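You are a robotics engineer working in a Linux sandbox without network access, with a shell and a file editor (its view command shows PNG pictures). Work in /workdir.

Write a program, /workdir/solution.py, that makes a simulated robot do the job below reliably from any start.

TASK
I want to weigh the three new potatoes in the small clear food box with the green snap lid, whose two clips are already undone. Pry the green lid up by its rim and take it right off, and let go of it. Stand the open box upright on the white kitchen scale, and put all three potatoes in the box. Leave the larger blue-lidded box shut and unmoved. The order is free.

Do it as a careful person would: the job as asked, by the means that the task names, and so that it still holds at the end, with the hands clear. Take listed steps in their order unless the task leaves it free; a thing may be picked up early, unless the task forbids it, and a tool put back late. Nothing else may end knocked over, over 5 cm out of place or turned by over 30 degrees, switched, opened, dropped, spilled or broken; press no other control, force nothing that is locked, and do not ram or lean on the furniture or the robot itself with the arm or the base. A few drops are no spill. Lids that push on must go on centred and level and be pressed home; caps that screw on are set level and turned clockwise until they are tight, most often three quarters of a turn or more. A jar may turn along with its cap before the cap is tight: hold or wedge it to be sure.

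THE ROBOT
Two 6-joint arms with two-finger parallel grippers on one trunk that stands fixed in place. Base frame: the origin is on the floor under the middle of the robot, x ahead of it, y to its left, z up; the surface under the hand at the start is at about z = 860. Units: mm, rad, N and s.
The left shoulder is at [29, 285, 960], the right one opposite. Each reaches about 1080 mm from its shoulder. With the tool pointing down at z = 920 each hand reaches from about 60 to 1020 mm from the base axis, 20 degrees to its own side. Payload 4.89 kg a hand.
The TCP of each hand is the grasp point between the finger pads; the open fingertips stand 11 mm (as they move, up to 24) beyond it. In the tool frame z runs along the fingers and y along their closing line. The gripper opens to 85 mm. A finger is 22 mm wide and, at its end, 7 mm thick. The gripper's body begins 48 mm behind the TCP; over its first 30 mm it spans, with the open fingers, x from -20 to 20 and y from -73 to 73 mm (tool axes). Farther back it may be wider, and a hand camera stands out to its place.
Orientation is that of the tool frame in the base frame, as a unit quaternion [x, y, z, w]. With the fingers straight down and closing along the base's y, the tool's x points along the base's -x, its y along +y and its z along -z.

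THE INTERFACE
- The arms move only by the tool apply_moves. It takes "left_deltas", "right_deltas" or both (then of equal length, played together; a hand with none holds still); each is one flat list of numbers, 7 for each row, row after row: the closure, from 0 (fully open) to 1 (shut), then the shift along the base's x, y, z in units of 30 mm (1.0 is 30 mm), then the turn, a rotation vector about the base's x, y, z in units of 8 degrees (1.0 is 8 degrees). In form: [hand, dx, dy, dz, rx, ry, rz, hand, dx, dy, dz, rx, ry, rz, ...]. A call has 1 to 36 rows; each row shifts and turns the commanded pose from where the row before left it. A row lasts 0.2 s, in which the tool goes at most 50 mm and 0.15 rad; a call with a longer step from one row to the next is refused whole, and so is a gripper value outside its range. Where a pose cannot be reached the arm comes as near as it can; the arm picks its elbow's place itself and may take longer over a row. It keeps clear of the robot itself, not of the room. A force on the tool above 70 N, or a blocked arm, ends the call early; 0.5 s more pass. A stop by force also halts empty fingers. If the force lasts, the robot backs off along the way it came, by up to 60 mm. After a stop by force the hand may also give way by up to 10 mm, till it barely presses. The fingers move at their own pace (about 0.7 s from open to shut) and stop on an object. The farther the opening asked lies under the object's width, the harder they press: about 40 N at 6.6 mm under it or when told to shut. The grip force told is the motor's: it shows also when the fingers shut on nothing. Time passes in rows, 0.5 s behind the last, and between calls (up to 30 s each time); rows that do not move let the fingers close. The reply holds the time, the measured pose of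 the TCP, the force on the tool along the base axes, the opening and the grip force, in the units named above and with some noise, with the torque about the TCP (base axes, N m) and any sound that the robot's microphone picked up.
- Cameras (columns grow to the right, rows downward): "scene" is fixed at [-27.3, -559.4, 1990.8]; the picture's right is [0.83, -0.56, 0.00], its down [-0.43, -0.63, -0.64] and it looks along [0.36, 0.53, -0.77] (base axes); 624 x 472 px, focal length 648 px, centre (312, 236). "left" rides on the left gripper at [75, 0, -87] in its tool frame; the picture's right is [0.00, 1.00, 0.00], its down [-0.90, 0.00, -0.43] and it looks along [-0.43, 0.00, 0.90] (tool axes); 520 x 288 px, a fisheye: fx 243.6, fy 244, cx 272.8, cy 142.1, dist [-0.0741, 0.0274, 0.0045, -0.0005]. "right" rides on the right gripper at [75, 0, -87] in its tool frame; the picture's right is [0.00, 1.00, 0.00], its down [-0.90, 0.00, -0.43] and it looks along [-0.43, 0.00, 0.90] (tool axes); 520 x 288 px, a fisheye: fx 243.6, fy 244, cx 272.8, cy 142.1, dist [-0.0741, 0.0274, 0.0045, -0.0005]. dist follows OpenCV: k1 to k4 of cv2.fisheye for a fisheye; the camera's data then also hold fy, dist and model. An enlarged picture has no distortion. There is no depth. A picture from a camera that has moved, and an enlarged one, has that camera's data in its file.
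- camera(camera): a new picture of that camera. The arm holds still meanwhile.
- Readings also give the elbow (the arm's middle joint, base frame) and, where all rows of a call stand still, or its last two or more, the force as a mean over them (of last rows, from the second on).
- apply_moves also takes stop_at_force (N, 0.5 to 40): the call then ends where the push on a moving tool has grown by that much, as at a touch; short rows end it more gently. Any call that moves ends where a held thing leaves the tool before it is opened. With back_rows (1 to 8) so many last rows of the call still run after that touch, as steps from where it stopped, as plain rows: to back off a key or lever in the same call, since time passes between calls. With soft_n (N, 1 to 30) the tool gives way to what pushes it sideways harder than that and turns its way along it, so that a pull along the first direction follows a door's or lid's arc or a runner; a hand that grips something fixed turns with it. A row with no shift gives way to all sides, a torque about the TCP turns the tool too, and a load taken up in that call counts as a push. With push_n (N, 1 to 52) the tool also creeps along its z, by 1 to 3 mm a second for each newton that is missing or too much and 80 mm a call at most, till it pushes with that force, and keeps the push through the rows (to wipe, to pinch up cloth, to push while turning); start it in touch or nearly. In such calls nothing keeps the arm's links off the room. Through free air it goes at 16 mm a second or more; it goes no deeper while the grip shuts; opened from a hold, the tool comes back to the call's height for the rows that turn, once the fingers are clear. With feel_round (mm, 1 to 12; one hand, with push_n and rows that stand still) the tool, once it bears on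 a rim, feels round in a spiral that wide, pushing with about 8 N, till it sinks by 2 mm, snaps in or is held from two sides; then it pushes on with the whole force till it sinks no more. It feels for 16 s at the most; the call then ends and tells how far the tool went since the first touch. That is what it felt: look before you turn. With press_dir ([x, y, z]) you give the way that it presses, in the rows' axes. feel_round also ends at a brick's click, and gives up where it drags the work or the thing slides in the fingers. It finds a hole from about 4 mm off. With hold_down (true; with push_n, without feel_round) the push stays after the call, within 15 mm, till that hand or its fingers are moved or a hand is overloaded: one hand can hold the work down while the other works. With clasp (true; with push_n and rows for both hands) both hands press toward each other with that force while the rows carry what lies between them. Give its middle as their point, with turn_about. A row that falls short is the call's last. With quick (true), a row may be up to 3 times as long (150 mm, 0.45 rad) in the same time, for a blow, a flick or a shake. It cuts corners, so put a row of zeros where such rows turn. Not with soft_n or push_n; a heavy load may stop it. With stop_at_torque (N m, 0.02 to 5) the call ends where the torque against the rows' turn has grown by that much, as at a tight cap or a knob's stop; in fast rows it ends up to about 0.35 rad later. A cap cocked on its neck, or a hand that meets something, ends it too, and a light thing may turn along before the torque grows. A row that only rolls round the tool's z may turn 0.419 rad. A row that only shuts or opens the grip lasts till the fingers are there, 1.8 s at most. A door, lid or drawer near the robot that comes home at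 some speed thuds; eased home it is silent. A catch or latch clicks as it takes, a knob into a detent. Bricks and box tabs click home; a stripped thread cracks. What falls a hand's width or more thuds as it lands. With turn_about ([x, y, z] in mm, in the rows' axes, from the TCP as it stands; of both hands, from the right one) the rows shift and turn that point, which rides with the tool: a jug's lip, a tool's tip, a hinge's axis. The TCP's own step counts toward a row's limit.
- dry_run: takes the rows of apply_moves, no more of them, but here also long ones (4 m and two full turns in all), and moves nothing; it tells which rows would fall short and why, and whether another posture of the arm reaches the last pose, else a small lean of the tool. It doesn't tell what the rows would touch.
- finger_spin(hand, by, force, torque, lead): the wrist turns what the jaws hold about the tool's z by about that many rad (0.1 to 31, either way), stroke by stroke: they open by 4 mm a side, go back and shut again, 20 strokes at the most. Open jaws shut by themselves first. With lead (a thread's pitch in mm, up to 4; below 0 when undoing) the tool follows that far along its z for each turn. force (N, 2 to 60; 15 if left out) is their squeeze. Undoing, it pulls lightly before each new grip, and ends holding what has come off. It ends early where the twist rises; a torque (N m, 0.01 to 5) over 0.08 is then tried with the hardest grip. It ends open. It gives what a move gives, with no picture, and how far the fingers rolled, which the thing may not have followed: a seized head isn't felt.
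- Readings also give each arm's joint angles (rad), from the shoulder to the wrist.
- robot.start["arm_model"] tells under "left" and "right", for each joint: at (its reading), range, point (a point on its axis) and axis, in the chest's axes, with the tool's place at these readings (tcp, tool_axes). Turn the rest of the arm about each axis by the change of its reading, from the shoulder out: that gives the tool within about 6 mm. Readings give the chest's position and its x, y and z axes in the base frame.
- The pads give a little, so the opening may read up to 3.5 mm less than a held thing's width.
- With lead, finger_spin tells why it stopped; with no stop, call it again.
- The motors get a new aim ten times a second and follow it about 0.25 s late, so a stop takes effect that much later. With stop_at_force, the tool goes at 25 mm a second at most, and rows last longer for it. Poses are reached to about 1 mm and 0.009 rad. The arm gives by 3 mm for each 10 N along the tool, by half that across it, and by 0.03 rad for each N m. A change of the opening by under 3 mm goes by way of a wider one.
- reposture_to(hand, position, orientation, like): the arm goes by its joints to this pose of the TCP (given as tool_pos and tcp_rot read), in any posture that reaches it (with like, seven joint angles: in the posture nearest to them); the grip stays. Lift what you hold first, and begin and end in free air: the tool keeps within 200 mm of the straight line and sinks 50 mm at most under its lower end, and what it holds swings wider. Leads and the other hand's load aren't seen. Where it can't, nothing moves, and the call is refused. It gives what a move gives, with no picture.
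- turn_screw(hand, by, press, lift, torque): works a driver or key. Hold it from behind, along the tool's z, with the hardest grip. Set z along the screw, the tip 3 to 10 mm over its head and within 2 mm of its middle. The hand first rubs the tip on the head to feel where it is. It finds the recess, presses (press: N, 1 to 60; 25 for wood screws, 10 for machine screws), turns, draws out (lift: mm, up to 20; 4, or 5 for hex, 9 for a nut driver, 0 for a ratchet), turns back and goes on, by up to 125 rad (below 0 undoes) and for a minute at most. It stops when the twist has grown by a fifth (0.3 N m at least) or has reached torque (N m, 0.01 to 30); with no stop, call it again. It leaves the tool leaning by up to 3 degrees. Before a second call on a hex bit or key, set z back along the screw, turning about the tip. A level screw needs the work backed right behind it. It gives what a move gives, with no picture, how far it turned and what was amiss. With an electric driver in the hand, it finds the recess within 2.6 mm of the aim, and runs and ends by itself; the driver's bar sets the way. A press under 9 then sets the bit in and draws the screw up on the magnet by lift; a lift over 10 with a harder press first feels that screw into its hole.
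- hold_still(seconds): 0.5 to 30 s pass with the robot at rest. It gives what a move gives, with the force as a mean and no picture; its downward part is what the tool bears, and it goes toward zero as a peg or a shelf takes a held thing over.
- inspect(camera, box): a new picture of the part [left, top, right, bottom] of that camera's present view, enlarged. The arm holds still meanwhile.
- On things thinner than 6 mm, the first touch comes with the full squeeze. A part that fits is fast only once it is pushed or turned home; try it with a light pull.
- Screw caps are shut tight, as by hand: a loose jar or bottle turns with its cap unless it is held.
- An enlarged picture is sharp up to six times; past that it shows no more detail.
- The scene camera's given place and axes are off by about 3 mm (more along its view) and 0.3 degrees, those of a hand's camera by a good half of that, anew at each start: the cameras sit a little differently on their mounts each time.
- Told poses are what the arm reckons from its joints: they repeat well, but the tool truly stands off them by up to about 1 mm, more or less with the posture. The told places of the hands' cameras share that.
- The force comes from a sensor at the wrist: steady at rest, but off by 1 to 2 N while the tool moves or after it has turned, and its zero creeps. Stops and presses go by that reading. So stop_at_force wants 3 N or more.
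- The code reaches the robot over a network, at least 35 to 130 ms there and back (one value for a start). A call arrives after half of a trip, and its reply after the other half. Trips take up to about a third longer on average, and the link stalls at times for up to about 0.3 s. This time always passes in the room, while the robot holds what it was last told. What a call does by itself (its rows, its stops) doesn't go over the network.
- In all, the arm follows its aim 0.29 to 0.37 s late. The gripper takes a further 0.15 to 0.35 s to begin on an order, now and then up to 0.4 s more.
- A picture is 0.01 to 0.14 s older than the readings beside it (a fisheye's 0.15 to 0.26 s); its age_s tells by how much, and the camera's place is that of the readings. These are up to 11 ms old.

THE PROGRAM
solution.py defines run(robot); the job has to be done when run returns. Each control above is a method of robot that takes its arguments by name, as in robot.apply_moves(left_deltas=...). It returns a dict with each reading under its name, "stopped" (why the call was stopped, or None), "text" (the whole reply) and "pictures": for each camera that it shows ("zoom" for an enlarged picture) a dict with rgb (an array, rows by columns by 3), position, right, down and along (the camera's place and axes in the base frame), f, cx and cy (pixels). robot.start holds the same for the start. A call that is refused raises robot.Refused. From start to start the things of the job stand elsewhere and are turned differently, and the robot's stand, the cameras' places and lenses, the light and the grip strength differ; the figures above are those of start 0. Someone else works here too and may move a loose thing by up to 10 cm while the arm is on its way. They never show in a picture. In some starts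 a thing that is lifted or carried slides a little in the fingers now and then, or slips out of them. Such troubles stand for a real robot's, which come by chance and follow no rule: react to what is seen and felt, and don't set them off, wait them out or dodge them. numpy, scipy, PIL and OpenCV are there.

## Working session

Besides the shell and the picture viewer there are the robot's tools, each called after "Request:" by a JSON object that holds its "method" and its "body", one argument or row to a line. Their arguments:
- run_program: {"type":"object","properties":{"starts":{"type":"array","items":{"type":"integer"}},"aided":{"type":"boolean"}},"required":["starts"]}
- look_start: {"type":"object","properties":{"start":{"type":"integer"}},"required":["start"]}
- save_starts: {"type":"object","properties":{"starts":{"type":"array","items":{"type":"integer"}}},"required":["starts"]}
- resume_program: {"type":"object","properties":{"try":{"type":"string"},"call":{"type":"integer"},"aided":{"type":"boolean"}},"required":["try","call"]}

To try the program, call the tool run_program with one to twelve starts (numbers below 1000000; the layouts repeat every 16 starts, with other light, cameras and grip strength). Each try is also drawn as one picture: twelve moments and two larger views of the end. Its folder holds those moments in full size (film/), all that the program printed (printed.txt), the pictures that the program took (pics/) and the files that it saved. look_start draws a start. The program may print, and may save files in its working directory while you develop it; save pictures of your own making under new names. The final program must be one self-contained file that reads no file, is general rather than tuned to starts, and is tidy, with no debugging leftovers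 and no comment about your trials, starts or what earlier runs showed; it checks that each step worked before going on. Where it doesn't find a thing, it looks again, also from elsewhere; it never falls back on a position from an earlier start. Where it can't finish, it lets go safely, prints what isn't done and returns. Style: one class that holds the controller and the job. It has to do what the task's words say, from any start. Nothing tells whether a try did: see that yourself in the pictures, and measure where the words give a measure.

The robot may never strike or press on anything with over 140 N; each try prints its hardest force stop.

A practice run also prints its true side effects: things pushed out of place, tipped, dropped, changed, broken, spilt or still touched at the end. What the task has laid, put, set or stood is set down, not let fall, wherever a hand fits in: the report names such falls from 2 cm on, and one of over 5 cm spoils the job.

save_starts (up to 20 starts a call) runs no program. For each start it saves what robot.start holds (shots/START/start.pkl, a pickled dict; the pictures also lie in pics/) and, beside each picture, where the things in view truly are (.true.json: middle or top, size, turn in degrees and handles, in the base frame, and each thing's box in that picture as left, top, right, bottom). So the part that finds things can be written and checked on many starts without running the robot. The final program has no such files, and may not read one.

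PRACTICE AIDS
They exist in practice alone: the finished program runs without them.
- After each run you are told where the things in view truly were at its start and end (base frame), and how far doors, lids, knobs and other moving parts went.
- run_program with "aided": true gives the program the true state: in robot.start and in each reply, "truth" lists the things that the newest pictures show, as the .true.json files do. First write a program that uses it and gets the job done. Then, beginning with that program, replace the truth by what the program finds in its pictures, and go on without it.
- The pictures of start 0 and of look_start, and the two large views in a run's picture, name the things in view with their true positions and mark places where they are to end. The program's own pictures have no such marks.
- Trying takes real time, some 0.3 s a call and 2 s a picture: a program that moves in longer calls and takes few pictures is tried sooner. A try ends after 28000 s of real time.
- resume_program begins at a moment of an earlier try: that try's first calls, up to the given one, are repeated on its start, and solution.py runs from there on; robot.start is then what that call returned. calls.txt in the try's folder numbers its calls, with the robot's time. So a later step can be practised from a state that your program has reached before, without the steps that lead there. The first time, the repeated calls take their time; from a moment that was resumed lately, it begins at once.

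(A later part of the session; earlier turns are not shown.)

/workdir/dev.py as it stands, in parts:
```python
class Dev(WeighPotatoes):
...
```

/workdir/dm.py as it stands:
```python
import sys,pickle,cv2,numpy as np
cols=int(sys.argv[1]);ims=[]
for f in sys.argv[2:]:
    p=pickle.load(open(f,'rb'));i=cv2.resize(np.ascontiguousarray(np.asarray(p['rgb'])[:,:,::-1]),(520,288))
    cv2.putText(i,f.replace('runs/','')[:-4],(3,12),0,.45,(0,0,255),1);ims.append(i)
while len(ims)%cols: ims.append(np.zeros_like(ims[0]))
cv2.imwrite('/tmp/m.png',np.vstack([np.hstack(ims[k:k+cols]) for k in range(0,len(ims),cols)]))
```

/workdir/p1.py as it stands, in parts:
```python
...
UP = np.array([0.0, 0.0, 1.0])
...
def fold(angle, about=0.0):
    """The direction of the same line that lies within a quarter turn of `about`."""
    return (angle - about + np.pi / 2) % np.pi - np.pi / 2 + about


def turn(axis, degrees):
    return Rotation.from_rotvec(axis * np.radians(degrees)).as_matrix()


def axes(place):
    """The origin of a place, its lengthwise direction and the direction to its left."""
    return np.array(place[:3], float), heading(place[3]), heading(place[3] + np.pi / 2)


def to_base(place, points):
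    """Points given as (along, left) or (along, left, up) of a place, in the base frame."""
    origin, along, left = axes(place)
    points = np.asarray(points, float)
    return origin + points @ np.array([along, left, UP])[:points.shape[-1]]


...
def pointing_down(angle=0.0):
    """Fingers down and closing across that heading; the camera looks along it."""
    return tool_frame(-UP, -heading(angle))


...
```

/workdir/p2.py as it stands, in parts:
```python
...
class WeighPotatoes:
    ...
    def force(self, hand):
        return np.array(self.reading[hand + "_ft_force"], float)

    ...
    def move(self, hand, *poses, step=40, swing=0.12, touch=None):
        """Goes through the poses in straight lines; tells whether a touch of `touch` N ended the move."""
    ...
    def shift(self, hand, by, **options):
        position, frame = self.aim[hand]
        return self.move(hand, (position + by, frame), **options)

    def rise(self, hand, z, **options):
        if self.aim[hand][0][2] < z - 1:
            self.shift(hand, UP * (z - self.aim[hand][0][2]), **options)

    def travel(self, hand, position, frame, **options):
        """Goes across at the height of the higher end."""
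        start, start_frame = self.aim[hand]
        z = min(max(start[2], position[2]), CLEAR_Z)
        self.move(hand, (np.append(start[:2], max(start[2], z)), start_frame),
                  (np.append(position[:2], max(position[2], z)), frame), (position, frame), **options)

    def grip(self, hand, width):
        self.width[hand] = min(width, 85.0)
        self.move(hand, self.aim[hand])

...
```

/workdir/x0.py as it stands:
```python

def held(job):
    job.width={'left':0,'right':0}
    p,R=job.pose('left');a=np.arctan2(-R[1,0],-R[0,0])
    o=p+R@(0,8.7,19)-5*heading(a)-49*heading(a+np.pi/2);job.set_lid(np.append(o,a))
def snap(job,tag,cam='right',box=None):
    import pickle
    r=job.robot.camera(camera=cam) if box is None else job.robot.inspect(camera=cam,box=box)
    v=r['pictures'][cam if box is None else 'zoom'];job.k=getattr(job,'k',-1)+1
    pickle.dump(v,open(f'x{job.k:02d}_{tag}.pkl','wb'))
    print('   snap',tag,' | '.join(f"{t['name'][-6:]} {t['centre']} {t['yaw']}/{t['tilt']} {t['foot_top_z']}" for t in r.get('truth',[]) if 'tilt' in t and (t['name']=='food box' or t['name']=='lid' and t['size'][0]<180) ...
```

View /tmp/m.png

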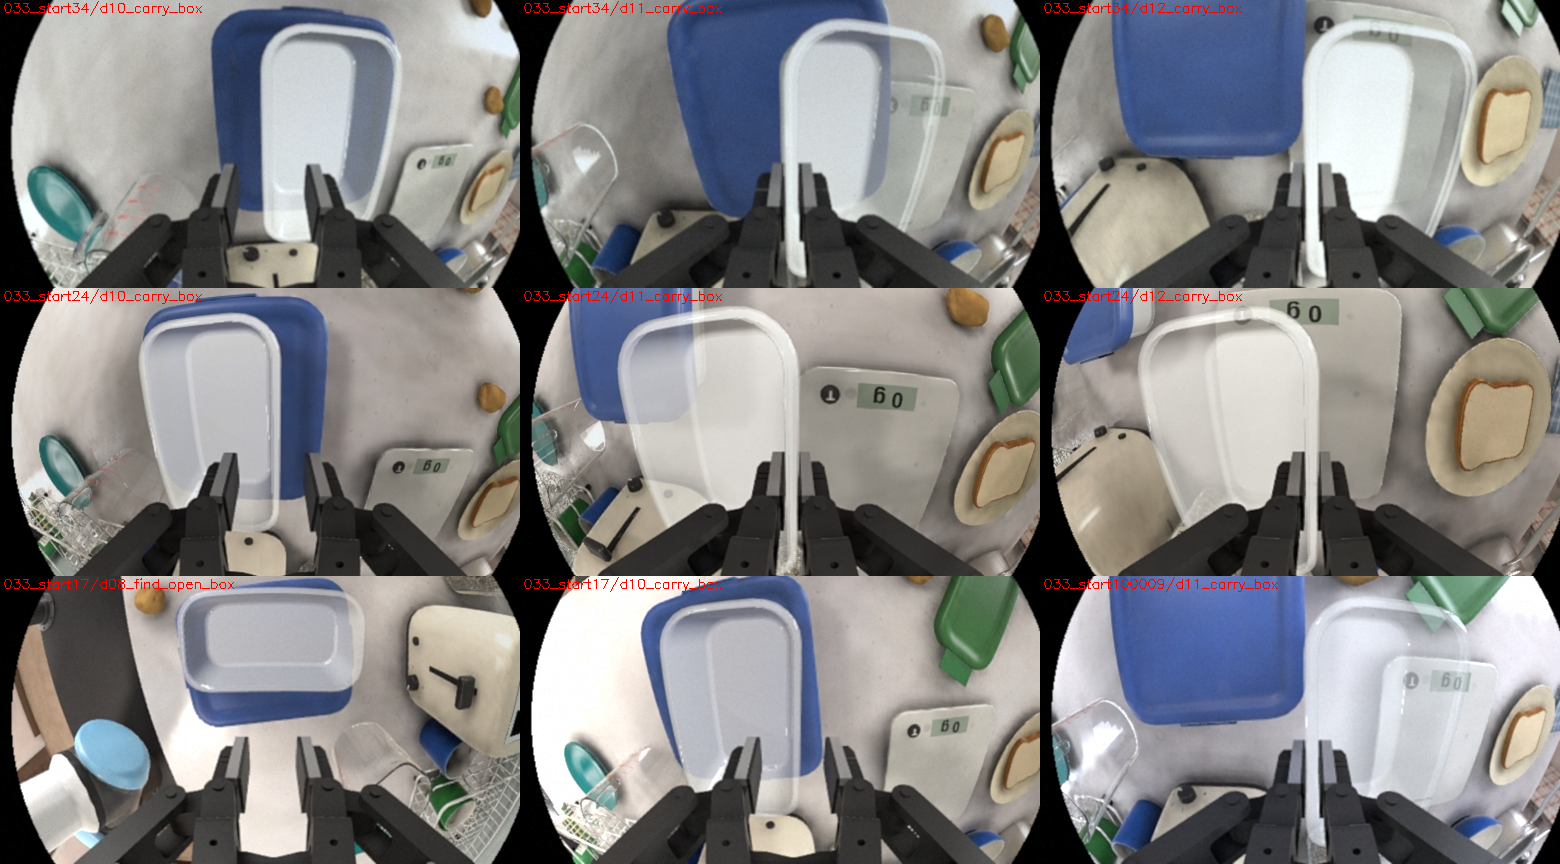

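```bash
cd /workdir && grep -l -i "box" e*.py; tail -n 30 e10.py e11.py | cut -c1-200; grep -n "" runs/033_start34/calls.txt | sed -n '46,58p' | cut -c1-140; grep -n "" runs/033_start24/calls.txt | sed -n '48,58p' | cut -c1-140
```

```text
e1.py
e12.py
e13.py
e2.py
e7.py
e8.py
e9.py
==> e10.py <==
def run(robot):
    b=B(robot);S=robot.start;b.hs=[];Z=np.array([0,0,1.])
    def pose(hd,pitch):
        t=np.radians(pitch);h=np.radians(hd);d=np.array([np.cos(h),np.sin(h),0]);return frame(d*np.cos(t)-Z*np.sin(t),np.cross(d,Z))
    def tr(*a):
        try: b.repo('left',*a,like=[.2,.3,0,1.9,.5,0,-1.57]);print('ok',b.st['left_joint angles'])
        except robot.Refused as e: print(a[0],e)
    print(S['left_joint angles'])
    tr([500,0,1080],pose(-80,5))
    b.move('left',[480,20,1100],pose(-80,3));print(b.st['left_joint angles'])
    tr([450,100,1100],pose(-110,3))
    tr([430,380,1040],pose(-110,12))
    tr([430,480,1040],pose(-110,12))
    tr([450,100,1100],pose(-110,0))
    b.move('left',[480,20,1100],pose(-70,0),turn=.07);print(b.st['left_joint angles'],b.st['left_tool_pos'])
    b.move('left',[450,100,1100],pose(-110,0),turn=.07);print(b.st['left_joint angles'],b.st['left_tool_pos'])
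    r=robot.dry_run(left_deltas=[1,30,0,0,0,0,0]);print({k:v for k,v in r.items() if k!='truth'})
    r=robot.dry_run(left_deltas=[1,1,0,0,0,0,0]);print({k:v for k,v in r.items() if k!='truth'})

==> e11.py <==
    def run(s):
        c=np.array([500,-100,924.]);u,v,a=heading(0),heading(np.pi/2),0;s.b=(c,u,v,a);s.w={'left':85,'right':0}
        n=heading(np.radians(48))
        def pinch(o,pitch,depth=8):
            R=frame(-n*np.cos(np.radians(pitch))-UP*np.sin(np.radians(pitch)),np.cross(UP,n));return o+R[:,2]*(depth-24)+R[:,1]*8.7*np.sign(R[2,1]),R
        o=c+u*57+v*21+n*28+UP*51
        s.move('left',*pinch(o+n*25+UP*110,30),tag='above');s.look('left','above')
        s.move('left',*pinch(o+n*25+UP*4,10),w=32,step=20);s.look('left','prepinch');s.look('scene','sc')
        for k in range(0,16,2):
            s.move('left',*pinch(o-n*k,10),step=5,tag=f'in{k}')
            if np.linalg.norm(s.st['right_ft_force'])>2.2:break
        o=o-n*(k-3.5);s.move('left',*pinch(o,10));s.look('left','in');s.look('right','in')
        s.move('left',w=0,tag='pinch');s.look('left','pinch')
        assert s.st['left_grip_width']>10
        for k in range(1,12):
            s.path('left',[pinch(o+UP*1.5*k,10+k)],step=2,tag='pop')
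            if s.st.get('heard'):break
        s.look('right','pop')
        s.path('left',[pinch(o+UP*3.5,-5)],ang=.06);s.look('right','back');s.path('left',[pinch(o+UP*3.5+n*9,-5)],step=3,tag='slide');s.look('right','slid')
        assert not s.path('left',[pinch(o+UP*45+n*10,-5)],step=5,stop_at_force=10,tag='off');s.look('right','off');s.look('left','off_l')
46:46 76.8 s apply_moves
47:47 76.8 s camera
48:48 81.6 s apply_moves
49:49 81.6 s camera
50:50 84.9 s apply_moves
51:51 85.0 s camera
52:52 87.9 s apply_moves
53:53 89.8 s apply_moves
54:54 90.8 s apply_moves
55:55 92.9 s apply_moves
56:56 92.9 s camera
57:57 94.8 s apply_moves
58:58 94.9 s camera
48:48 81.6 s apply_moves
49:49 81.7 s camera
50:50 86.5 s apply_moves
51:51 86.5 s camera
52:52 89.7 s apply_moves
53:53 89.8 s camera
54:54 92.8 s apply_moves
55:55 94.3 s apply_moves
56:56 95.4 s apply_moves
57:57 97.5 s apply_moves
58:58 97.6 s camera
```

```bash
cd /workdir && cat > x2.py <<'EOF'
def experiment(job):
    log=Dev.logf;Dev.line=lambda *a:None
    def truth():
        return [t for t in job.robot.camera(camera='left')['truth'] if t['name']=='food box' and 'tilt' in t][0]
    job.width['left']=35
    for side in (-1,1):
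      for h,lean in ((64,5),(62,5),(59,5),(56,5),(53,5),(50,5),(68,5),(72,5),(56,0),(56,10),(56,15),(52,12)):
        try:
            t=truth();box=np.array([*t['centre'][:2],924,fold(np.radians(t['yaw']))])
            P=lambda up,b=box:(to_base(b,(0,42*side,h+up)),turn(axes(b)[1],-lean*side)@pointing_down(b[3]))
            job.move('left',P(35),P(0));job.grip('left',0);w0=job.reading['left_grip_width'];f=job.force('left')
            job.move('left',P(50),step=10);w1=job.reading['left_grip_width']
            p,R=P(50);job.move('left',(p+(25,40,0),R),(p,R),(p+(0,-40,0),R),(p,R))
            t=truth();print(side,h,lean,'w',w0,w1,job.reading['left_grip_width'],'F',f,'tilt',t['tilt'],'foot',t['foot_top_z'][0]-974,'c',np.array(t['centre'])-box[:3]-(0,0,80),end=' ',file=log)
            snap(job,f'{side}_{h}_{lean}') if 0 else None
            home=np.array([450,-200,924,0.])
            job.move('left',P(28,home));r=job.move('left',P(-8,home),step=2,touch=4)
            print('touch',r,round(job.aim['left'][0][2]-P(0)[0][2],1),job.reading['left_grip_width'],file=log,flush=True)
            job.grip('left',35);job.shift('left',UP*45)
        except RuntimeError as e: print(e,file=log);job.grip('left',35);job.rise('left',1040)
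EOF
cat p1.py p2.py dev.py x0.py x2.py > solution.py
```

```text
(no output)
```

Request:
{"method": "resume_program", "body": {
  "try": "033_start34",
  "call": 51,
  "aided": true
}}

```text
start 34: the program ran to its end; ended at 406 s after 240 calls; force stops 0; side effects: none; picture: runs/034_start34/film.png
truly, at the start (base frame, mm): food box middle [450.0, -200.0, 954.0], turned 180.0 degrees; kitchen scale pan top [638.0, 45.0, 878.0], turned -90.0 degrees; new potato middle [275.0, 83.0, 877.0], turned -151.0 degrees; new potato middle [274.0, 226.0, 877.0], turned -45.0 degrees; new potato middle [430.0, 156.0, 876.0], turned -151.0 degrees; green-lidded food box clip middle [548.0, -200.0, 989.0], turned to 100.0 degrees (shut 0.0, open 100.0); lid middle [450.0, -200.0, 983.0], turned 180.0 degrees; green-lidded food box clip middle [352.0, -200.0, 989.0], turned to 100.0 degrees (shut 0.0, open 100.0); lid middle [450.0, -200.0, 919.0], turned 180.0 degrees; sandwich box clip middle [545.0, -200.0, 912.0], turned to 0.0 degrees (shut 0.0, open 100.0); measuring jug middle [585.0, -395.0, 932.0], turned -90.0 degrees; sandwich box clip middle [355.0, -200.0, 912.0], turned to 0.0 degrees (shut 0.0, open 100.0); sandwich box middle [450.0, -200.0, 890.0], turned 180.0 degrees; toaster lever middle [761.0, -230.0, 986.0], slid to -0.0 (shut 0.0, open 76.0); toaster browning dial middle [651.0, -260.0, 898.0], turned to 100.0 degrees (shut 0.0, open 250.0); toaster cancel button middle [655.0, -200.0, 898.0], slid to -0.0 (shut 0.0, open 2.0)
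truly, at the end (base frame, mm): food box middle [450.0, -200.0, 954.0], turned -180.0 degrees; kitchen scale pan top [638.0, 45.0, 878.0], turned -90.0 degrees; new potato middle [275.0, 83.0, 877.0], turned -151.0 degrees; food box top [450.0, -200.0, 928.0], turned -180.0 degrees; new potato middle [274.0, 226.0, 877.0], turned -45.0 degrees; new potato middle [430.0, 156.0, 876.0], turned -151.0 degrees; lid middle [450.0, -200.0, 919.0], turned 180.0 degrees; sandwich box middle [450.0, -200.0, 890.0], turned 180.0 degrees; sandwich box clip middle [355.0, -200.0, 912.0], turned to 0.0 degrees (shut 0.0, open 100.0); kitchen scale tare button middle [534.0, -10.0, 879.0], slid to -0.0 (shut 0.0, open 2.0); measuring jug middle [585.0, -395.0, 932.0], turned -90.0 degrees; kitchen scale middle [620.0, 45.0, 869.0], turned -90.0 degrees; toaster lever middle [761.0, -230.0, 986.0], slid to -0.0 (shut 0.0, open 76.0); tea drawer middle [477.0, -220.0, 691.0], slid to 0.0 (shut 0.0, open 420.0); toaster middle [792.0, -230.0, 955.0], turned -90.0 degrees; rice jar middle [785.0, -75.0, 925.0], turned -90.0 degrees
truly, parts that move: green-lidded food box clip turns from 0 (shut) to 100 (open) degrees: 100 at the start, 100 to 100 on the way, 100 at the end; green-lidded food box clip turns from 0 (shut) to 100 (open) degrees: 100 at the start, 100 to 100 on the way, 100 at the end; sandwich box clip turns from 0 (shut) to 100 (open) degrees: 0 at the start, 0 to 0 on the way, 0 at the end; sandwich box clip turns from 0 (shut) to 100 (open) degrees: 0 at the start, 0 to 0 on the way, 0 at the end; toaster lever slides from 0 (shut) to 76 (open) mm: -0 at the start, -0 to -0 on the way, -0 at the end; toaster browning dial turns from 0 (shut) to 250 (open) degrees: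 100 at the start, 100 to 100 on the way, 100 at the end; toaster cancel button slides from 0 (shut) to 2 (open) mm: -0 at the start, -0 to -0 on the way, -0 at the end; kitchen scale tare button slides from 0 (shut) to 2 (open) mm: -0 at the start, -0 to -0 on the way, -0 at the end
```

```bash
cd /workdir && cat runs/034_*/log.txt
```

```text
-1 64 5 w 7.2 8.4 8.4 F [ 2.2  0.  -1.8] tilt 18 foot -33.0 c [  0.  -9. -21.] touch True 10.8 7.2
-1 62 5 w 7.2 7.2 7.2 F [0.1 1.  1.2] tilt 2 foot -2.0 c [ 1.  0. -1.] touch True 0.6 7.2
-1 59 5 w 7.2 7.2 7.2 F [0.2 0.4 1.8] tilt 2 foot -2.0 c [ 0. -1. -1.] touch True 2.0 7.2
-1 56 5 w 6.8 6.8 6.8 F [0.  0.6 1.2] tilt 1 foot -2.0 c [ 0. -1. -1.] touch True 1.6 6.8
-1 53 5 w 6.8 6.8 6.8 F [0.2 0.3 1.3] tilt 1 foot -2.0 c [ 0.  0. -1.] touch True 0.5 6.8
-1 50 5 w 6.8 6.8 6.8 F [0.  0.7 2.2] tilt 2 foot -2.0 c [ 0. -1. -1.] touch True 1.1 6.8
-1 68 5 w 7.2 7.2 7.2 F [0.5 0.2 0.6] tilt 1 foot -2.0 c [ 0.  1. -1.] touch True 1.5 7.2
-1 72 5 w 7.2 7.2 7.2 F [ 0.3  0.  -0.4] tilt 0 foot 0.0 c [1. 1. 0.] touch True 0.5 7.2
-1 56 0 w 7.6 6.8 6.8 F [-0.5  1.8  7.2] tilt 6 foot -9.0 c [ 1. -3. -4.] touch True 7.3 6.8
-1 56 10 w 7.2 7.2 7.2 F [ 0.8  0.5 -0.3] tilt 3 foot -1.0 c [-1.  2.  2.] touch True 0.0 7.2
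-1 56 15 w 7.6 7.2 7.2 F [-0.3  0.   0.1] tilt 9 foot 0.0 c [0. 3. 7.] touch True -1.1 7.2
-1 52 12 w 7.6 7.6 7.6 F [-0.2  0.2  0.4] tilt 3 foot -1.0 c [0. 1. 2.] touch True -0.5 7.6
1 64 5 w 7.2 7.2 7.2 F [-0.3  0.1  1.7] tilt 1 foot -2.0 c [ 0.  1. -1.] touch True 1.2 7.2
1 62 5 w 7.2 7.2 6.8 F [-0.3 -1.1  1.3] tilt 2 foot 4.0 c [-1.  1.  6.] touch True -5.2 6.8
1 59 5 w 7.2 7.2 7.2 F [-0.1 -0.3  1.5] tilt 2 foot -2.0 c [ 0.  2. -1.] touch True 1.9 7.2
1 56 5 w 6.8 6.8 6.8 F [ 0.4 -0.7  2.2] tilt 2 foot 2.0 c [0. 1. 4.] touch True -3.6 6.8
1 53 5 w 6.8 6.8 6.8 F [-0.4 -0.4  2.5] tilt 1 foot -2.0 c [ 1.  2. -1.] touch True 1.7 6.8
1 50 5 w 6.8 7.6 7.6 F [-0.2 -1.6  1.9] tilt 4 foot -11.0 c [ 0.  3. -6.] touch True 5.2 6.8
1 68 5 w 7.2 7.2 7.2 F [-0.4 -0.3 -0.2] tilt 1 foot -2.0 c [0. 0. 0.] touch True 1.0 7.2
1 72 5 w 7.2 7.2 7.2 F [-0.2  0.2  0.2] tilt 0 foot -1.0 c [-1. -1.  0.] touch True 0.5 7.2
1 56 0 w 7.6 6.8 6.8 F [-0.3 -2.5  6.5] tilt 6 foot -9.0 c [-1.  4. -4.] touch True 7.5 6.8
1 56 10 w 7.2 7.2 7.2 F [-0.6  0.5  0. ] tilt 3 foot -8.0 c [ 0. -2. -4.] touch True 6.1 7.2
1 56 15 w 7.6 8.0 8.0 F [-0.2  0.4  0.6] tilt 1 foot -5.0 c [ 0.  1. -3.] touch True 2.9 7.6
1 52 12 w 7.6 7.6 7.2 F [ 0.4  0.  -0.2] tilt 4 foot -1.0 c [ 0. -1.  3.] touch True -0.2 7.2
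```

```bash
cd /workdir && sed -i 's/for side in (-1,1):/for side in (-1,-1,1,1):/; s/for h,lean in .*/for h,lean in ((70,5),(64,5),(63,5),(65,5),(55,5),(57,7),(74,5)):/' x2.py && cat p1.py p2.py dev.py x0.py x2.py > solution.py
```

```text
(no output)
```

Request:
{"method": "resume_program", "body": {
  "try": "033_start34",
  "call": 51,
  "aided": true
}}

```text
start 34: the program ran to its end; ended at 458 s after 280 calls; force stops 0; side effects: none; picture: runs/035_start34/film.png
truly, at the start (base frame, mm): food box middle [450.0, -200.0, 954.0], turned 180.0 degrees; kitchen scale pan top [638.0, 45.0, 878.0], turned -90.0 degrees; new potato middle [275.0, 83.0, 877.0], turned -151.0 degrees; new potato middle [274.0, 226.0, 877.0], turned -45.0 degrees; new potato middle [430.0, 156.0, 876.0], turned -151.0 degrees; green-lidded food box clip middle [548.0, -200.0, 989.0], turned to 100.0 degrees (shut 0.0, open 100.0); lid middle [450.0, -200.0, 983.0], turned 180.0 degrees; green-lidded food box clip middle [352.0, -200.0, 989.0], turned to 100.0 degrees (shut 0.0, open 100.0); lid middle [450.0, -200.0, 919.0], turned 180.0 degrees; sandwich box clip middle [545.0, -200.0, 912.0], turned to 0.0 degrees (shut 0.0, open 100.0); measuring jug middle [585.0, -395.0, 932.0], turned -90.0 degrees; sandwich box clip middle [355.0, -200.0, 912.0], turned to 0.0 degrees (shut 0.0, open 100.0); sandwich box middle [450.0, -200.0, 890.0], turned 180.0 degrees; toaster lever middle [761.0, -230.0, 986.0], slid to -0.0 (shut 0.0, open 76.0); toaster browning dial middle [651.0, -260.0, 898.0], turned to 100.0 degrees (shut 0.0, open 250.0); toaster cancel button middle [655.0, -200.0, 898.0], slid to -0.0 (shut 0.0, open 2.0)
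truly, at the end (base frame, mm): food box middle [449.0, -201.0, 954.0], turned 180.0 degrees; kitchen scale pan top [638.0, 45.0, 878.0], turned -90.0 degrees; new potato middle [275.0, 83.0, 877.0], turned -151.0 degrees; new potato middle [274.0, 226.0, 877.0], turned -45.0 degrees; new potato middle [430.0, 156.0, 876.0], turned -151.0 degrees; lid middle [450.0, -200.0, 919.0], turned 180.0 degrees; sandwich box middle [450.0, -200.0, 890.0], turned 180.0 degrees; sandwich box clip middle [355.0, -200.0, 912.0], turned to 0.0 degrees (shut 0.0, open 100.0); kitchen scale tare button middle [534.0, -10.0, 879.0], slid to -0.0 (shut 0.0, open 2.0); measuring jug middle [585.0, -395.0, 932.0], turned -90.0 degrees; kitchen scale middle [620.0, 45.0, 869.0], turned -90.0 degrees; toaster lever middle [761.0, -230.0, 986.0], slid to -0.0 (shut 0.0, open 76.0); tea drawer middle [477.0, -220.0, 691.0], slid to 0.0 (shut 0.0, open 420.0); toaster middle [792.0, -230.0, 955.0], turned -90.0 degrees; rice jar middle [785.0, -75.0, 925.0], turned -90.0 degrees; mug middle [760.0, -375.0, 907.0], turned 0.0 degrees
truly, parts that move: green-lidded food box clip turns from 0 (shut) to 100 (open) degrees: 100 at the start, 100 to 100 on the way, 100 at the end; green-lidded food box clip turns from 0 (shut) to 100 (open) degrees: 100 at the start, 100 to 100 on the way, 100 at the end; sandwich box clip turns from 0 (shut) to 100 (open) degrees: 0 at the start, 0 to 0 on the way, 0 at the end; sandwich box clip turns from 0 (shut) to 100 (open) degrees: 0 at the start, 0 to 0 on the way, 0 at the end; toaster lever slides from 0 (shut) to 76 (open) mm: -0 at the start, -0 to -0 on the way, -0 at the end; toaster browning dial turns from 0 (shut) to 250 (open) degrees: 100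 at the start, 100 to 100 on the way, 100 at the end; toaster cancel button slides from 0 (shut) to 2 (open) mm: -0 at the start, -0 to -0 on the way, -0 at the end; sandwich box clip turns from 0 (shut) to 100 (open) degrees: 0 at the start, 0 to 0 on the way, 0 at the end
```

```bash
cd /workdir && cat runs/035_*/log.txt | sed 's/F \[[^]]*\]//'
```

```text
-1 70 5 w 7.2 7.2 7.2  tilt 1 foot -2.0 c [-1.  0. -1.] touch True 1.0 7.2
-1 64 5 w 7.2 7.2 7.2  tilt 1 foot -3.0 c [-1.  0. -1.] touch True 1.6 7.2
-1 63 5 w 7.2 7.2 7.2  tilt 2 foot -3.0 c [-1.  0. -1.] touch True 2.1 7.2
-1 65 5 w 7.2 7.2 7.2  tilt 1 foot -2.0 c [0. 0. 0.] touch True 0.7 7.2
-1 55 5 w 6.8 6.8 6.8  tilt 2 foot -3.0 c [ 0. -1. -1.] touch True 1.8 6.8
-1 57 7 w 7.2 7.2 7.2  tilt 0 foot 0.0 c [0. 0. 1.] touch True -0.1 7.2
-1 74 5 w 7.2 7.2 7.2  tilt 0 foot 0.0 c [0. 1. 1.] touch True -0.4 7.2
-1 70 5 w 7.2 7.2 7.2  tilt 1 foot -2.0 c [0. 0. 0.] touch True 0.4 7.2
-1 64 5 w 7.2 7.2 7.2  tilt 2 foot -2.0 c [0. 0. 0.] touch True 1.5 7.2
-1 63 5 w 7.2 7.2 7.2  tilt 1 foot -2.0 c [ 0.  0. -1.] touch True 1.1 7.2
-1 65 5 w 7.2 7.2 7.2  tilt 2 foot -3.0 c [ 0.  0. -1.] touch True 1.9 7.2
-1 55 5 w 6.8 6.8 6.8  tilt 2 foot -2.0 c [ 0. -1. -1.] touch True 1.4 6.8
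-1 57 7 w 7.2 7.2 7.2  tilt 1 foot -1.0 c [0. 1. 0.] touch True 0.1 7.2
-1 74 5 w 7.6 7.2 7.2  tilt 2 foot 1.0 c [0. 0. 3.] touch True -3.5 7.2
1 70 5 w 7.2 7.2 7.2  tilt 2 foot 4.0 c [0. 0. 5.] touch True -4.9 7.2
1 64 5 w 7.2 7.2 7.2  tilt 1 foot -2.0 c [-1.  0. -1.] touch True 1.8 7.2
1 63 5 w 7.2 8.4 8.4  tilt 15 foot -31.0 c [  0.   8. -20.] touch True 11.1 7.2
1 65 5 w 7.2 7.2 7.2  tilt 1 foot -2.0 c [ 0.  0. -1.] touch True 1.2 7.2
1 55 5 w 6.8 6.8 6.8  tilt 2 foot -3.0 c [ 0.  2. -1.] touch True 2.2 6.8
1 57 7 w 7.2 7.2 7.2  tilt 0 foot 0.0 c [0. 0. 1.] touch True -0.4 7.2
1 74 5 w 7.2 7.2 7.2  tilt 0 foot 0.0 c [-1. -1.  0.] touch True -0.4 7.2
1 70 5 w 7.2 7.2 7.2  tilt 1 foot -2.0 c [-1. -1. -1.] touch True 1.2 7.2
1 64 5 w 7.2 7.2 7.2  tilt 1 foot -3.0 c [ 0.  1. -1.] touch True 1.5 7.2
1 63 5 w 7.2 7.2 7.2  tilt 2 foot -2.0 c [0. 1. 0.] touch True 0.9 7.2
1 65 5 w 7.2 7.2 7.2  tilt 2 foot -2.0 c [-1. -1. -1.] touch True 2.6 7.2
1 55 5 w 6.8 8.0 8.0  tilt 12 foot -24.0 c [  1.   6. -13.] touch True 8.4 7.2
1 57 7 w 7.2 7.2 7.2  tilt 0 foot 0.0 c [-1.  0.  1.] touch True 0.2 7.2
1 74 5 w 7.2 7.2 7.2  tilt 0 foot 0.0 c [-1. -1.  0.] touch True -0.2 7.2
```

```bash
cd /workdir && for d in runs/027_* runs/033_*; do echo ${d:5} $(grep -A1 -E "look .* find_open_box" $d/log.txt | grep match_box | sed 's/.*\] 0\.//; s/)//' | head -9 | tr '\n' ' ') "|" $(grep -A1 -E "look .* carry_box" $d/log.txt | grep match_box | sed 's/.*\] 0\.//; s/)//' | head -3| tr '\n' ' ') "| pry" $(grep -c " pry mv" $d/log.txt) $(grep -E "pry mv|swing_left|lay_lid_down mv" $d/log.txt | awk '{print $9}' | uniq | head -5 | tr '\n' ' ') "| pot" $(grep -E "put_potato_in mv" $d/log.txt | awk 'NR%4==2{split($5,a,","); printf "%s/%s ", a[3],$9}'); done
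```

```text
027_start100009 | | pry 53 17.8 18.1 16.6 17.0 31.4 | pot
027_start200010 25 24 22 22 21 20 21 19 | 21 | pry 6 17.6 26.5 | pot 914/38.0 913/39.3 935/40.3
027_start24 29 37 36 37 37 34 37 34 | 23 | pry 6 17.7 17.1 16.8 25.5 | pot 914/38.0 912/38.3 929/40.3
027_start300011 33 29 30 33 33 28 30 28 | 24 | pry 6 17.6 26.5 | pot 914/50.4 915/51.2 935/38.4
027_start400012 30 36 35 36 37 37 37 31 | 23 | pry 6 17.6 17.2 26.0 25.6 | pot 915/40.3 913/38.0 925/39.7
027_start500015 23 21 23 22 18 18 18 19 17 | 18 22 | pry 6 17.6 26.4 | pot 914/47.2 914/39.6 934/47.6
027_start600001 34 33 34 35 36 36 37 33 | 21 | pry 6 17.7 17.1 26.1 | pot 914/39.6 913/39.3 934/41.1
027_start700008 29 34 34 36 35 35 35 33 | 19 | pry 6 17.7 17.2 26.0 | pot 913/38.7 914/38.7 925/41.1
033_start100009 28 27 19 32 23 27 24 24 | 18 | pry 4 16.6 17.0 25.9 25.5 | pot 914/42.5 913/37.7 926/38.9
033_start17 27 28 27 28 27 26 26 28 | 16 16 15 | pry 6 16.8 17.2 16.8 17.2 26.0 | pot
033_start24 29 32 36 36 37 36 36 35 33 | 22 22 | pry 6 17.1 16.8 26.4 | pot 913/38.0 913/39.1 934/40.9
033_start33 26 27 26 26 25 26 25 26 | 16 15 16 | pry 4 17.3 16.8 17.5 26.4 25.9 | pot
033_start34 32 28 27 30 31 30 30 26 | 23 | pry 4 16.8 25.6 | pot 914/39.2 915/39.6 924/38.4
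033_start35 29 34 36 36 36 35 35 34 | 20 | pry 6 16.8 17.2 16.8 25.6 | pot 914/39.2 914/38.0 930/39.6
033_start36 25 29 27 27 28 30 29 26 | 19 | pry 6 16.8 17.2 16.8 17.2 26.0 | pot 913/38.4 916/38.9 932/46.0
033_start37 26 28 30 31 31 31 30 32 28 | 20 20 | pry 4 16.8 17.2 26.5 26.0 | pot 913/39.1 914/40.0 928/39.6
033_start38 32 36 36 39 37 37 38 34 | 24 | pry 6 16.7 17.2 16.7 17.6 26.4 | pot 913/40.7 914/38.1 926/39.6
033_start39 27 26 24 24 24 24 24 22 | 20 | pry 6 16.7 17.3 16.7 26.4 | pot 911/38.8 914/39.5 929/38.4
```

```bash
cd /workdir && for s in 17 35 39; do grep -E "pry mv" runs/033_start$s/log.txt | cut -d' ' -f5- ; echo; done; grep -E "potato_grip|take_up|potatoes_in" runs/027_start300011/log.txt | sed -n '6,18p' | cut -c1-110; python dm.py 3 runs/027_start300011/d1[5-7]_sight*.pkl
```

```text
424,-114,990 F 1.8,-0.5,-1.2 w 16.8 RF 0.9,1.2,1.1   
424,-114,991 F 1.4,-0.7,-4.2 w 16.8 RF 1.0,1.6,4.4   
424,-114,992 F 0.9,-0.7,-6.4 w 17.2 RF 1.1,0.9,5.2   
424,-113,988 F 2.7,0.3,1.7 w 17.2 RF -0.2,0.4,-0.3   
424,-112,982 F 1.9,-0.8,1.6 w 17.2 RF 0.1,0.7,-0.8   
425,-105,984 F 3.0,-0.9,1.7 w 17.2 RF -0.2,0.5,-0.5   

508,-35,990 F 2.2,-9.3,-2.8 w 16.8 RF 0.5,1.4,1.6   
508,-36,991 F 1.4,-8.4,-4.8 w 16.8 RF 0.5,1.1,3.9   
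508,-36,992 F 1.1,-8.9,-6.0 w 17.2 RF 0.4,1.4,5.4   
508,-35,987 F 2.5,-7.8,0.7 w 16.8 RF 0.2,-0.5,1.5   
507,-33,983 F 3.0,-9.1,0.2 w 16.8 RF 0.2,0.3,1.2   
508,-26.8,984 F 2.8,-9.0,0.9 w 16.8 RF -0.1,-0.2,1.0   

509,-34,990 F 2.4,1.7,-2.8 w 16.7 RF 0.2,1.3,2.3   
510,-35,991 F 2.6,0.4,-5.2 w 16.7 RF 0.3,2.4,4.8   
510,-35,993 F 2.4,2.0,-7.2 w 17.3 RF 0.6,1.4,7.3   
509,-34,987 F 2.8,3.6,-0.2 w 17.3 RF 1.0,0.0,2.0   
510,-32,982 F 3.6,4.5,1.2 w 16.7 RF 0.4,-0.1,2.3   
509,-25.4,983 F 3.1,2.8,1.8 w 16.7 RF 0.5,0.2,2.4   

     potatoes_in ([282,347,860,67] [299,47,860,-18] [389,175,860,-39])
     potato_grip ([389,175,890,15] 72.09)
     potatoes_in ([280,344,860,75] [388,174,860,-37])
     potato_grip ([388,174,890,11] 71.43)
     potatoes_in ([279,343,860,89] [389,175,860,-34])
132 take_up mv l 389,175,890 F -1.4,-0.8,0.2 w 50.4    
     potatoes_in ([300,47,860,-21])
     potato_grip ([300,47,890,45] 73.14)
     potatoes_in ([300,46,860,-18])
     potato_grip ([300,46,890,42] 72.66)
     potatoes_in ([301,46,860,-10])
174 take_up mv l 300,47,891 F 0.4,1.0,2.4 w 51.2    
     potatoes_in ([283,347,860,51])
```

View /tmp/m.png

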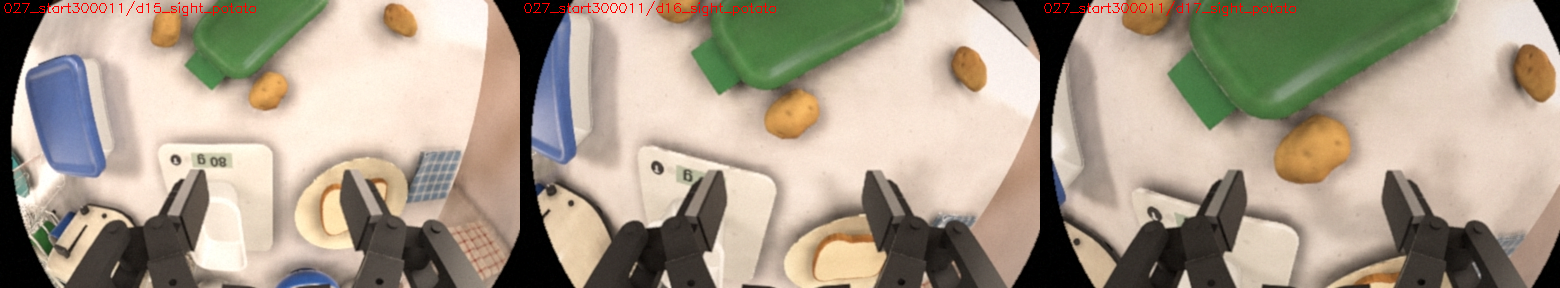

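```bash
cd /workdir && for d in runs/033_*; do echo ${d:5} $(grep -E "pop|click|thud" $d/log.txt | cut -c1-100) "||" $(grep -B1 -m1 " pry mv" $d/log.txt | head -1 | cut -d' ' -f5-); done
```

```text
033_start100009 40 pry mv l 506,-136,989 F -0.4,1.0,-0.7 w 16.6 RF -0.2,-0.9,2.3 pop || 506,-135,984 F 1.2,0.8,2.5 w 16.6 RF -1.3,-1.2,0.3
033_start17 40 pinch_rim mv l 424,-113,985 F 2.2,-0.2,1.3 w 17.2 RF 0.0,0.3,-0.7 pop || 424,-113,985 F 2.2,-0.2,1.3 w 17.2 RF 0.0,0.3,-0.7 pop
033_start24 39 pinch_rim mv l 407,-33,985 F -0.4,-0.9,-0.4 w 17.1 RF -0.3,0.3,0.8 pop || 407,-33,985 F -0.4,-0.9,-0.4 w 17.1 RF -0.3,0.3,0.8 pop
033_start33 40 pry mv l 423,-114,990 F 2.1,2.5,-6.8 w 17.3 RF -0.3,-1.1,1.8 pop || 423,-114,985 F 2.7,1.4,-3.3 w 16.8 RF 0.3,-0.3,-0.4
033_start34 39 pry mv l 457,-135,990 F -0.8,0.9,-2.0 w 16.8 RF -1.2,-1.6,2.6 pop || 457,-134,984 F -2.1,-1.4,1.5 w 16.8 RF 0.8,1.2,-0.5
033_start35 40 pinch_rim mv l 508,-35,985 F 2.8,-7.8,1.2 w 16.8 RF -0.4,0.4,0.1 pop || 508,-35,985 F 2.8,-7.8,1.2 w 16.8 RF -0.4,0.4,0.1 pop
033_start36 40 pinch_rim mv l 508,-35,985 F 0.0,2.4,1.6 w 16.8 RF -0.1,-0.4,0.2 pop || 508,-35,985 F 0.0,2.4,1.6 w 16.8 RF -0.1,-0.4,0.2 pop
033_start37 40 pry mv l 409,-84,990 F -2.1,-1.4,-3.7 w 16.8 RF 0.6,0.2,1.7 pop || 408,-84,985 F -1.3,-1.1,-0.3 w 16.8 RF -0.3,-0.2,0.5
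033_start38 41 pinch_rim mv l 508,-84,985 F 1.0,-1.8,2.1 w 16.7 RF -0.4,-0.6,-1.0 pop || 508,-84,985 F 1.0,-1.8,2.1 w 16.7 RF -0.4,-0.6,-1.0 pop
033_start39 39 pinch_rim mv l 509,-34,984 F 3.3,3.0,2.3 w 16.7 RF -0.3,0.0,-0.4 pop || 509,-34,984 F 3.3,3.0,2.3 w 16.7 RF -0.3,0.0,-0.4 pop
```

```bash
cd /workdir && cat > x3.py <<'EOF'
def experiment(job):
    log=Dev.logf;Dev.line=lambda *a:None
    def truth():
        T=job.robot.camera(camera='left')['truth']+job.robot.camera(camera='scene')['truth']
        return [t for t in T if t['name']=='lid' and t['size'][0]<180][0],[t['now'] for t in T if t['name'].startswith('green')][:2]
    job.width['left']=35
    for mode in ('rim','rim2','end','clip'):
        try:
            job.travel('left',np.array([400,290,1080.]),pointing_down())
            t,_=truth();lid=np.array([*t['centre'][:2],860,fold(np.radians(t['yaw']))]);print(mode,lid,t['tilt'],file=log)
            at,ang,w={'rim':((0,43),0,28),'rim2':((0,-43),0,28),'end':((79,0),np.pi/2,28),'clip':((101,0),0,66)}[mode]
            P=lambda up:(to_base(lid,(*at,up)),pointing_down(fold(lid[3]+ang)))
            job.width['left']=w;job.move('left',P(60))
            r=job.move('left',P(28),step=2,touch=4);z=job.aim['left'][0][2]-860
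            job.grip('left',0);w0=job.reading['left_grip_width'];f=job.force('left');snap(job,mode,'left')
            for up in (20,60,150):
                job.move('left',P(z+up),step=10);t,c=truth()
                print('  ',r,round(z,1),'w',w0,job.reading['left_grip_width'],f,'tilt',t['tilt'],t['foot_top_z'],c,file=log,flush=True)
            snap(job,mode,'left')
            job.move('left',P(z+20),step=10);job.move('left',P(z-2),step=2,touch=4);job.grip('left',w);job.shift('left',UP*60)
        except (RuntimeError,IndexError) as e: print(e,file=log);job.grip('left',70);job.rise('left',1040)
EOF
cat p1.py p2.py dev.py x0.py x3.py > solution.py
```

```text
(no output)
```

Request:
{"method": "resume_program", "body": {
  "try": "033_start34",
  "call": 51,
  "aided": true
}}

```text
start 34: the program ran to its end; ended at 167 s after 74 calls; force stops 0; side effects: none; picture: runs/036_start34/film.png
truly, at the start (base frame, mm): food box middle [450.0, -200.0, 954.0], turned 180.0 degrees; kitchen scale pan top [638.0, 45.0, 878.0], turned -90.0 degrees; new potato middle [275.0, 83.0, 877.0], turned -151.0 degrees; new potato middle [274.0, 226.0, 877.0], turned -45.0 degrees; new potato middle [430.0, 156.0, 876.0], turned -151.0 degrees; green-lidded food box clip middle [548.0, -200.0, 989.0], turned to 100.0 degrees (shut 0.0, open 100.0); lid middle [450.0, -200.0, 983.0], turned 180.0 degrees; green-lidded food box clip middle [352.0, -200.0, 989.0], turned to 100.0 degrees (shut 0.0, open 100.0); lid middle [450.0, -200.0, 919.0], turned 180.0 degrees; sandwich box clip middle [545.0, -200.0, 912.0], turned to 0.0 degrees (shut 0.0, open 100.0); measuring jug middle [585.0, -395.0, 932.0], turned -90.0 degrees; sandwich box clip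 middle [355.0, -200.0, 912.0], turned to 0.0 degrees (shut 0.0, open 100.0); sandwich box middle [450.0, -200.0, 890.0], turned 180.0 degrees; toaster lever middle [761.0, -230.0, 986.0], slid to -0.0 (shut 0.0, open 76.0); toaster browning dial middle [651.0, -260.0, 898.0], turned to 100.0 degrees (shut 0.0, open 250.0); toaster cancel button middle [655.0, -200.0, 898.0], slid to -0.0 (shut 0.0, open 2.0)
truly, at the end (base frame, mm): food box middle [451.0, -199.0, 954.0], turned 180.0 degrees; kitchen scale pan top [638.0, 45.0, 878.0], turned -90.0 degrees; new potato middle [275.0, 83.0, 877.0], turned -151.0 degrees; food box top [451.0, -199.0, 928.0], turned 180.0 degrees; new potato middle [274.0, 226.0, 877.0], turned -45.0 degrees; new potato middle [427.0, 152.0, 876.0], turned -151.0 degrees; green-lidded food box clip middle [467.0, 191.0, 869.0], turned to 76.7 degrees (shut 0.0, open 100.0); lid middle [387.0, 247.0, 868.0], turned 145.0 degrees; slice of bread middle [630.0, 266.0, 873.0]; bread plate middle [630.0, 265.0, 870.0], turned 180.0 degrees; green-lidded food box clip middle [307.0, 303.0, 873.0], turned to 97.2 degrees (shut 0.0, open 100.0); kitchen scale tare button middle [534.0, -10.0, 879.0], slid to -0.0 (shut 0.0, open 2.0); kitchen scale middle [620.0, 45.0, 869.0], turned -90.0 degrees; dishcloth middle [584.0, 430.0, 863.0], its own corners [[531.0, 486.0, 861.0], [529.0, 481.0, 863.0], [532.0, 480.0, 865.0], [535.0, 484.0, 866.0]], 27% lying open; cereal bowl middle [850.0, 200.0, 894.0], turned 180.0 degrees; lid middle [450.0, -200.0, 919.0], turned 180.0 degrees
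truly, parts that move: green-lidded food box clip turns from 0 (shut) to 100 (open) degrees: 100 at the start, 100 to 100 on the way, 100 at the end; green-lidded food box clip turns from 0 (shut) to 100 (open) degrees: 100 at the start, 100 to 100 on the way, 100 at the end; sandwich box clip turns from 0 (shut) to 100 (open) degrees: 0 at the start, 0 to 0 on the way, 0 at the end; sandwich box clip turns from 0 (shut) to 100 (open) degrees: 0 at the start, 0 to 0 on the way, 0 at the end; toaster lever slides from 0 (shut) to 76 (open) mm: -0 at the start, -0 to -0 on the way, -0 at the end; toaster browning dial turns from 0 (shut) to 250 (open) degrees: 100 at the start, 100 to 100 on the way, 100 at the end; toaster cancel button slides from 0 (shut) to 2 (open) mm: -0 at the start, -0 to -0 on the way, -0 at the end; sandwich box clip turns from 0 (shut) to 100 (open) degrees: 0 at the start, 0 to 0 on the way, 0 at the end
```

```bash
cd /workdir && grep -v snap runs/036_*/log.txt; python dm.py 3 runs/036_*/x*.pkl
```

```text
rim [398.   291.   860.    -0.52] 0
   True 36.6 w 12.0 12.0 [0.4 0.5 1.3] tilt 1 [879.0, 897.0] [99.5, 99.5]
   True 36.6 w 12.0 12.0 [0.4 0.5 1.3] tilt 1 [919.0, 937.0] [99.5, 99.5]
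stopped in row 7 (left hand): the held thing left the tool; the commanded pose is now the measured one
rim2 [376.   254.   860.    -0.61] 0
   True 36.5 w 12.0 12.0 [ 0.2 -0.6  1.1] tilt 1 [878.0, 897.0] [98.4, 98.9]
   True 36.5 w 12.0 12.0 [ 0.2 -0.6  1.1] tilt 1 [918.0, 937.0] [98.4, 98.9]
   True 36.5 w 12.0 12.0 [ 0.2 -0.6  1.1] tilt 1 [1008.0, 1027.0] [98.4, 98.9]
end [375.   254.   860.    -0.61] 0
   True 36.6 w 12.0 12.0 [-0.9  0.5  4.5] tilt 3 [878.0, 903.0] [76.9, 98.3]
   True 36.6 w 12.0 11.6 [-0.9  0.5  4.5] tilt 3 [864.0, 890.0] [77.3, 97.5]
stopped in row 3 (left hand): the held thing left the tool; the commanded pose is now the measured one
clip [387.   247.   860.    -0.61] 0
   True 48.1 w 0.0 0.0 [-0.3  0.2  0.1] tilt 0 [860.0, 877.0] [76.7, 97.2]
   True 48.1 w 0.0 0.0 [-0.3  0.2  0.1] tilt 0 [860.0, 877.0] [76.7, 97.2]
   True 48.1 w 0.0 0.0 [-0.3  0.2  0.1] tilt 0 [860.0, 877.0] [76.7, 97.2]
```

View /tmp/m.png

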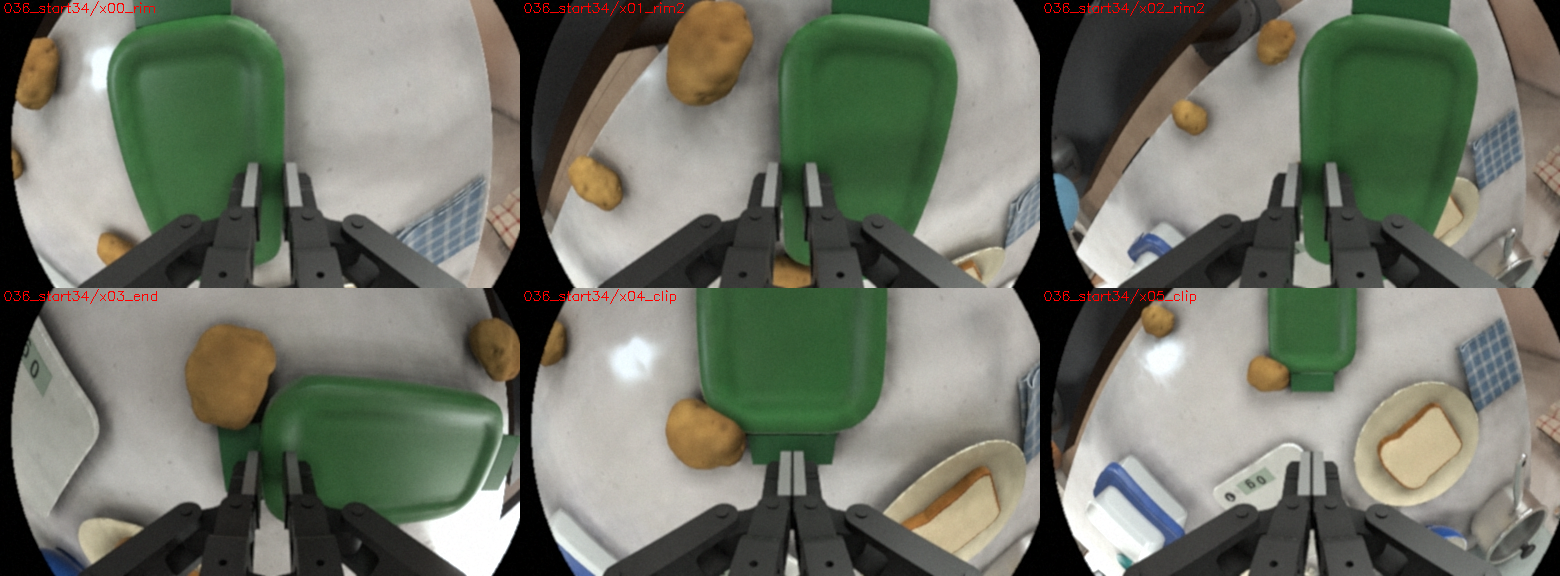

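```bash
cd /workdir && sed -n '28,36p' runs/033_start34/calls.txt; cat > x4.py <<'EOF'
def experiment(job):
    log=Dev.logf;Dev.line=lambda *a:None
    job.width={'left':0,'right':0};p,R=job.aim['left'];last=None
    for k in range(40):
        try:
            job.move('left',(p+(0,60,0),R),(p+(0,60,-60),R),(p+(0,0,-60),R),(p,R),step=15)
        except RuntimeError as e: print(job.reading['clock'],e,file=log,flush=True);return
        t=[t for t in job.robot.camera(camera='left')['truth'] if t['name']=='lid' and t['size'][0]<180][0]
        s=f"{t['centre']} {t['yaw']} {t['tilt']} {job.reading['left_grip_width']}"
        if s!=last:print(job.reading['clock'],s,file=log,flush=True)
        last=s
EOF
cat p1.py p2.py dev.py x0.py x4.py > solution.py
```

```text
28 40.2 s apply_moves
29 41.6 s apply_moves
30 42.9 s apply_moves
31 44.5 s apply_moves
32 46.2 s apply_moves
33 47.8 s reposture_to
34 51.2 s apply_moves
35 51.2 s camera
36 52.9 s apply_moves
```

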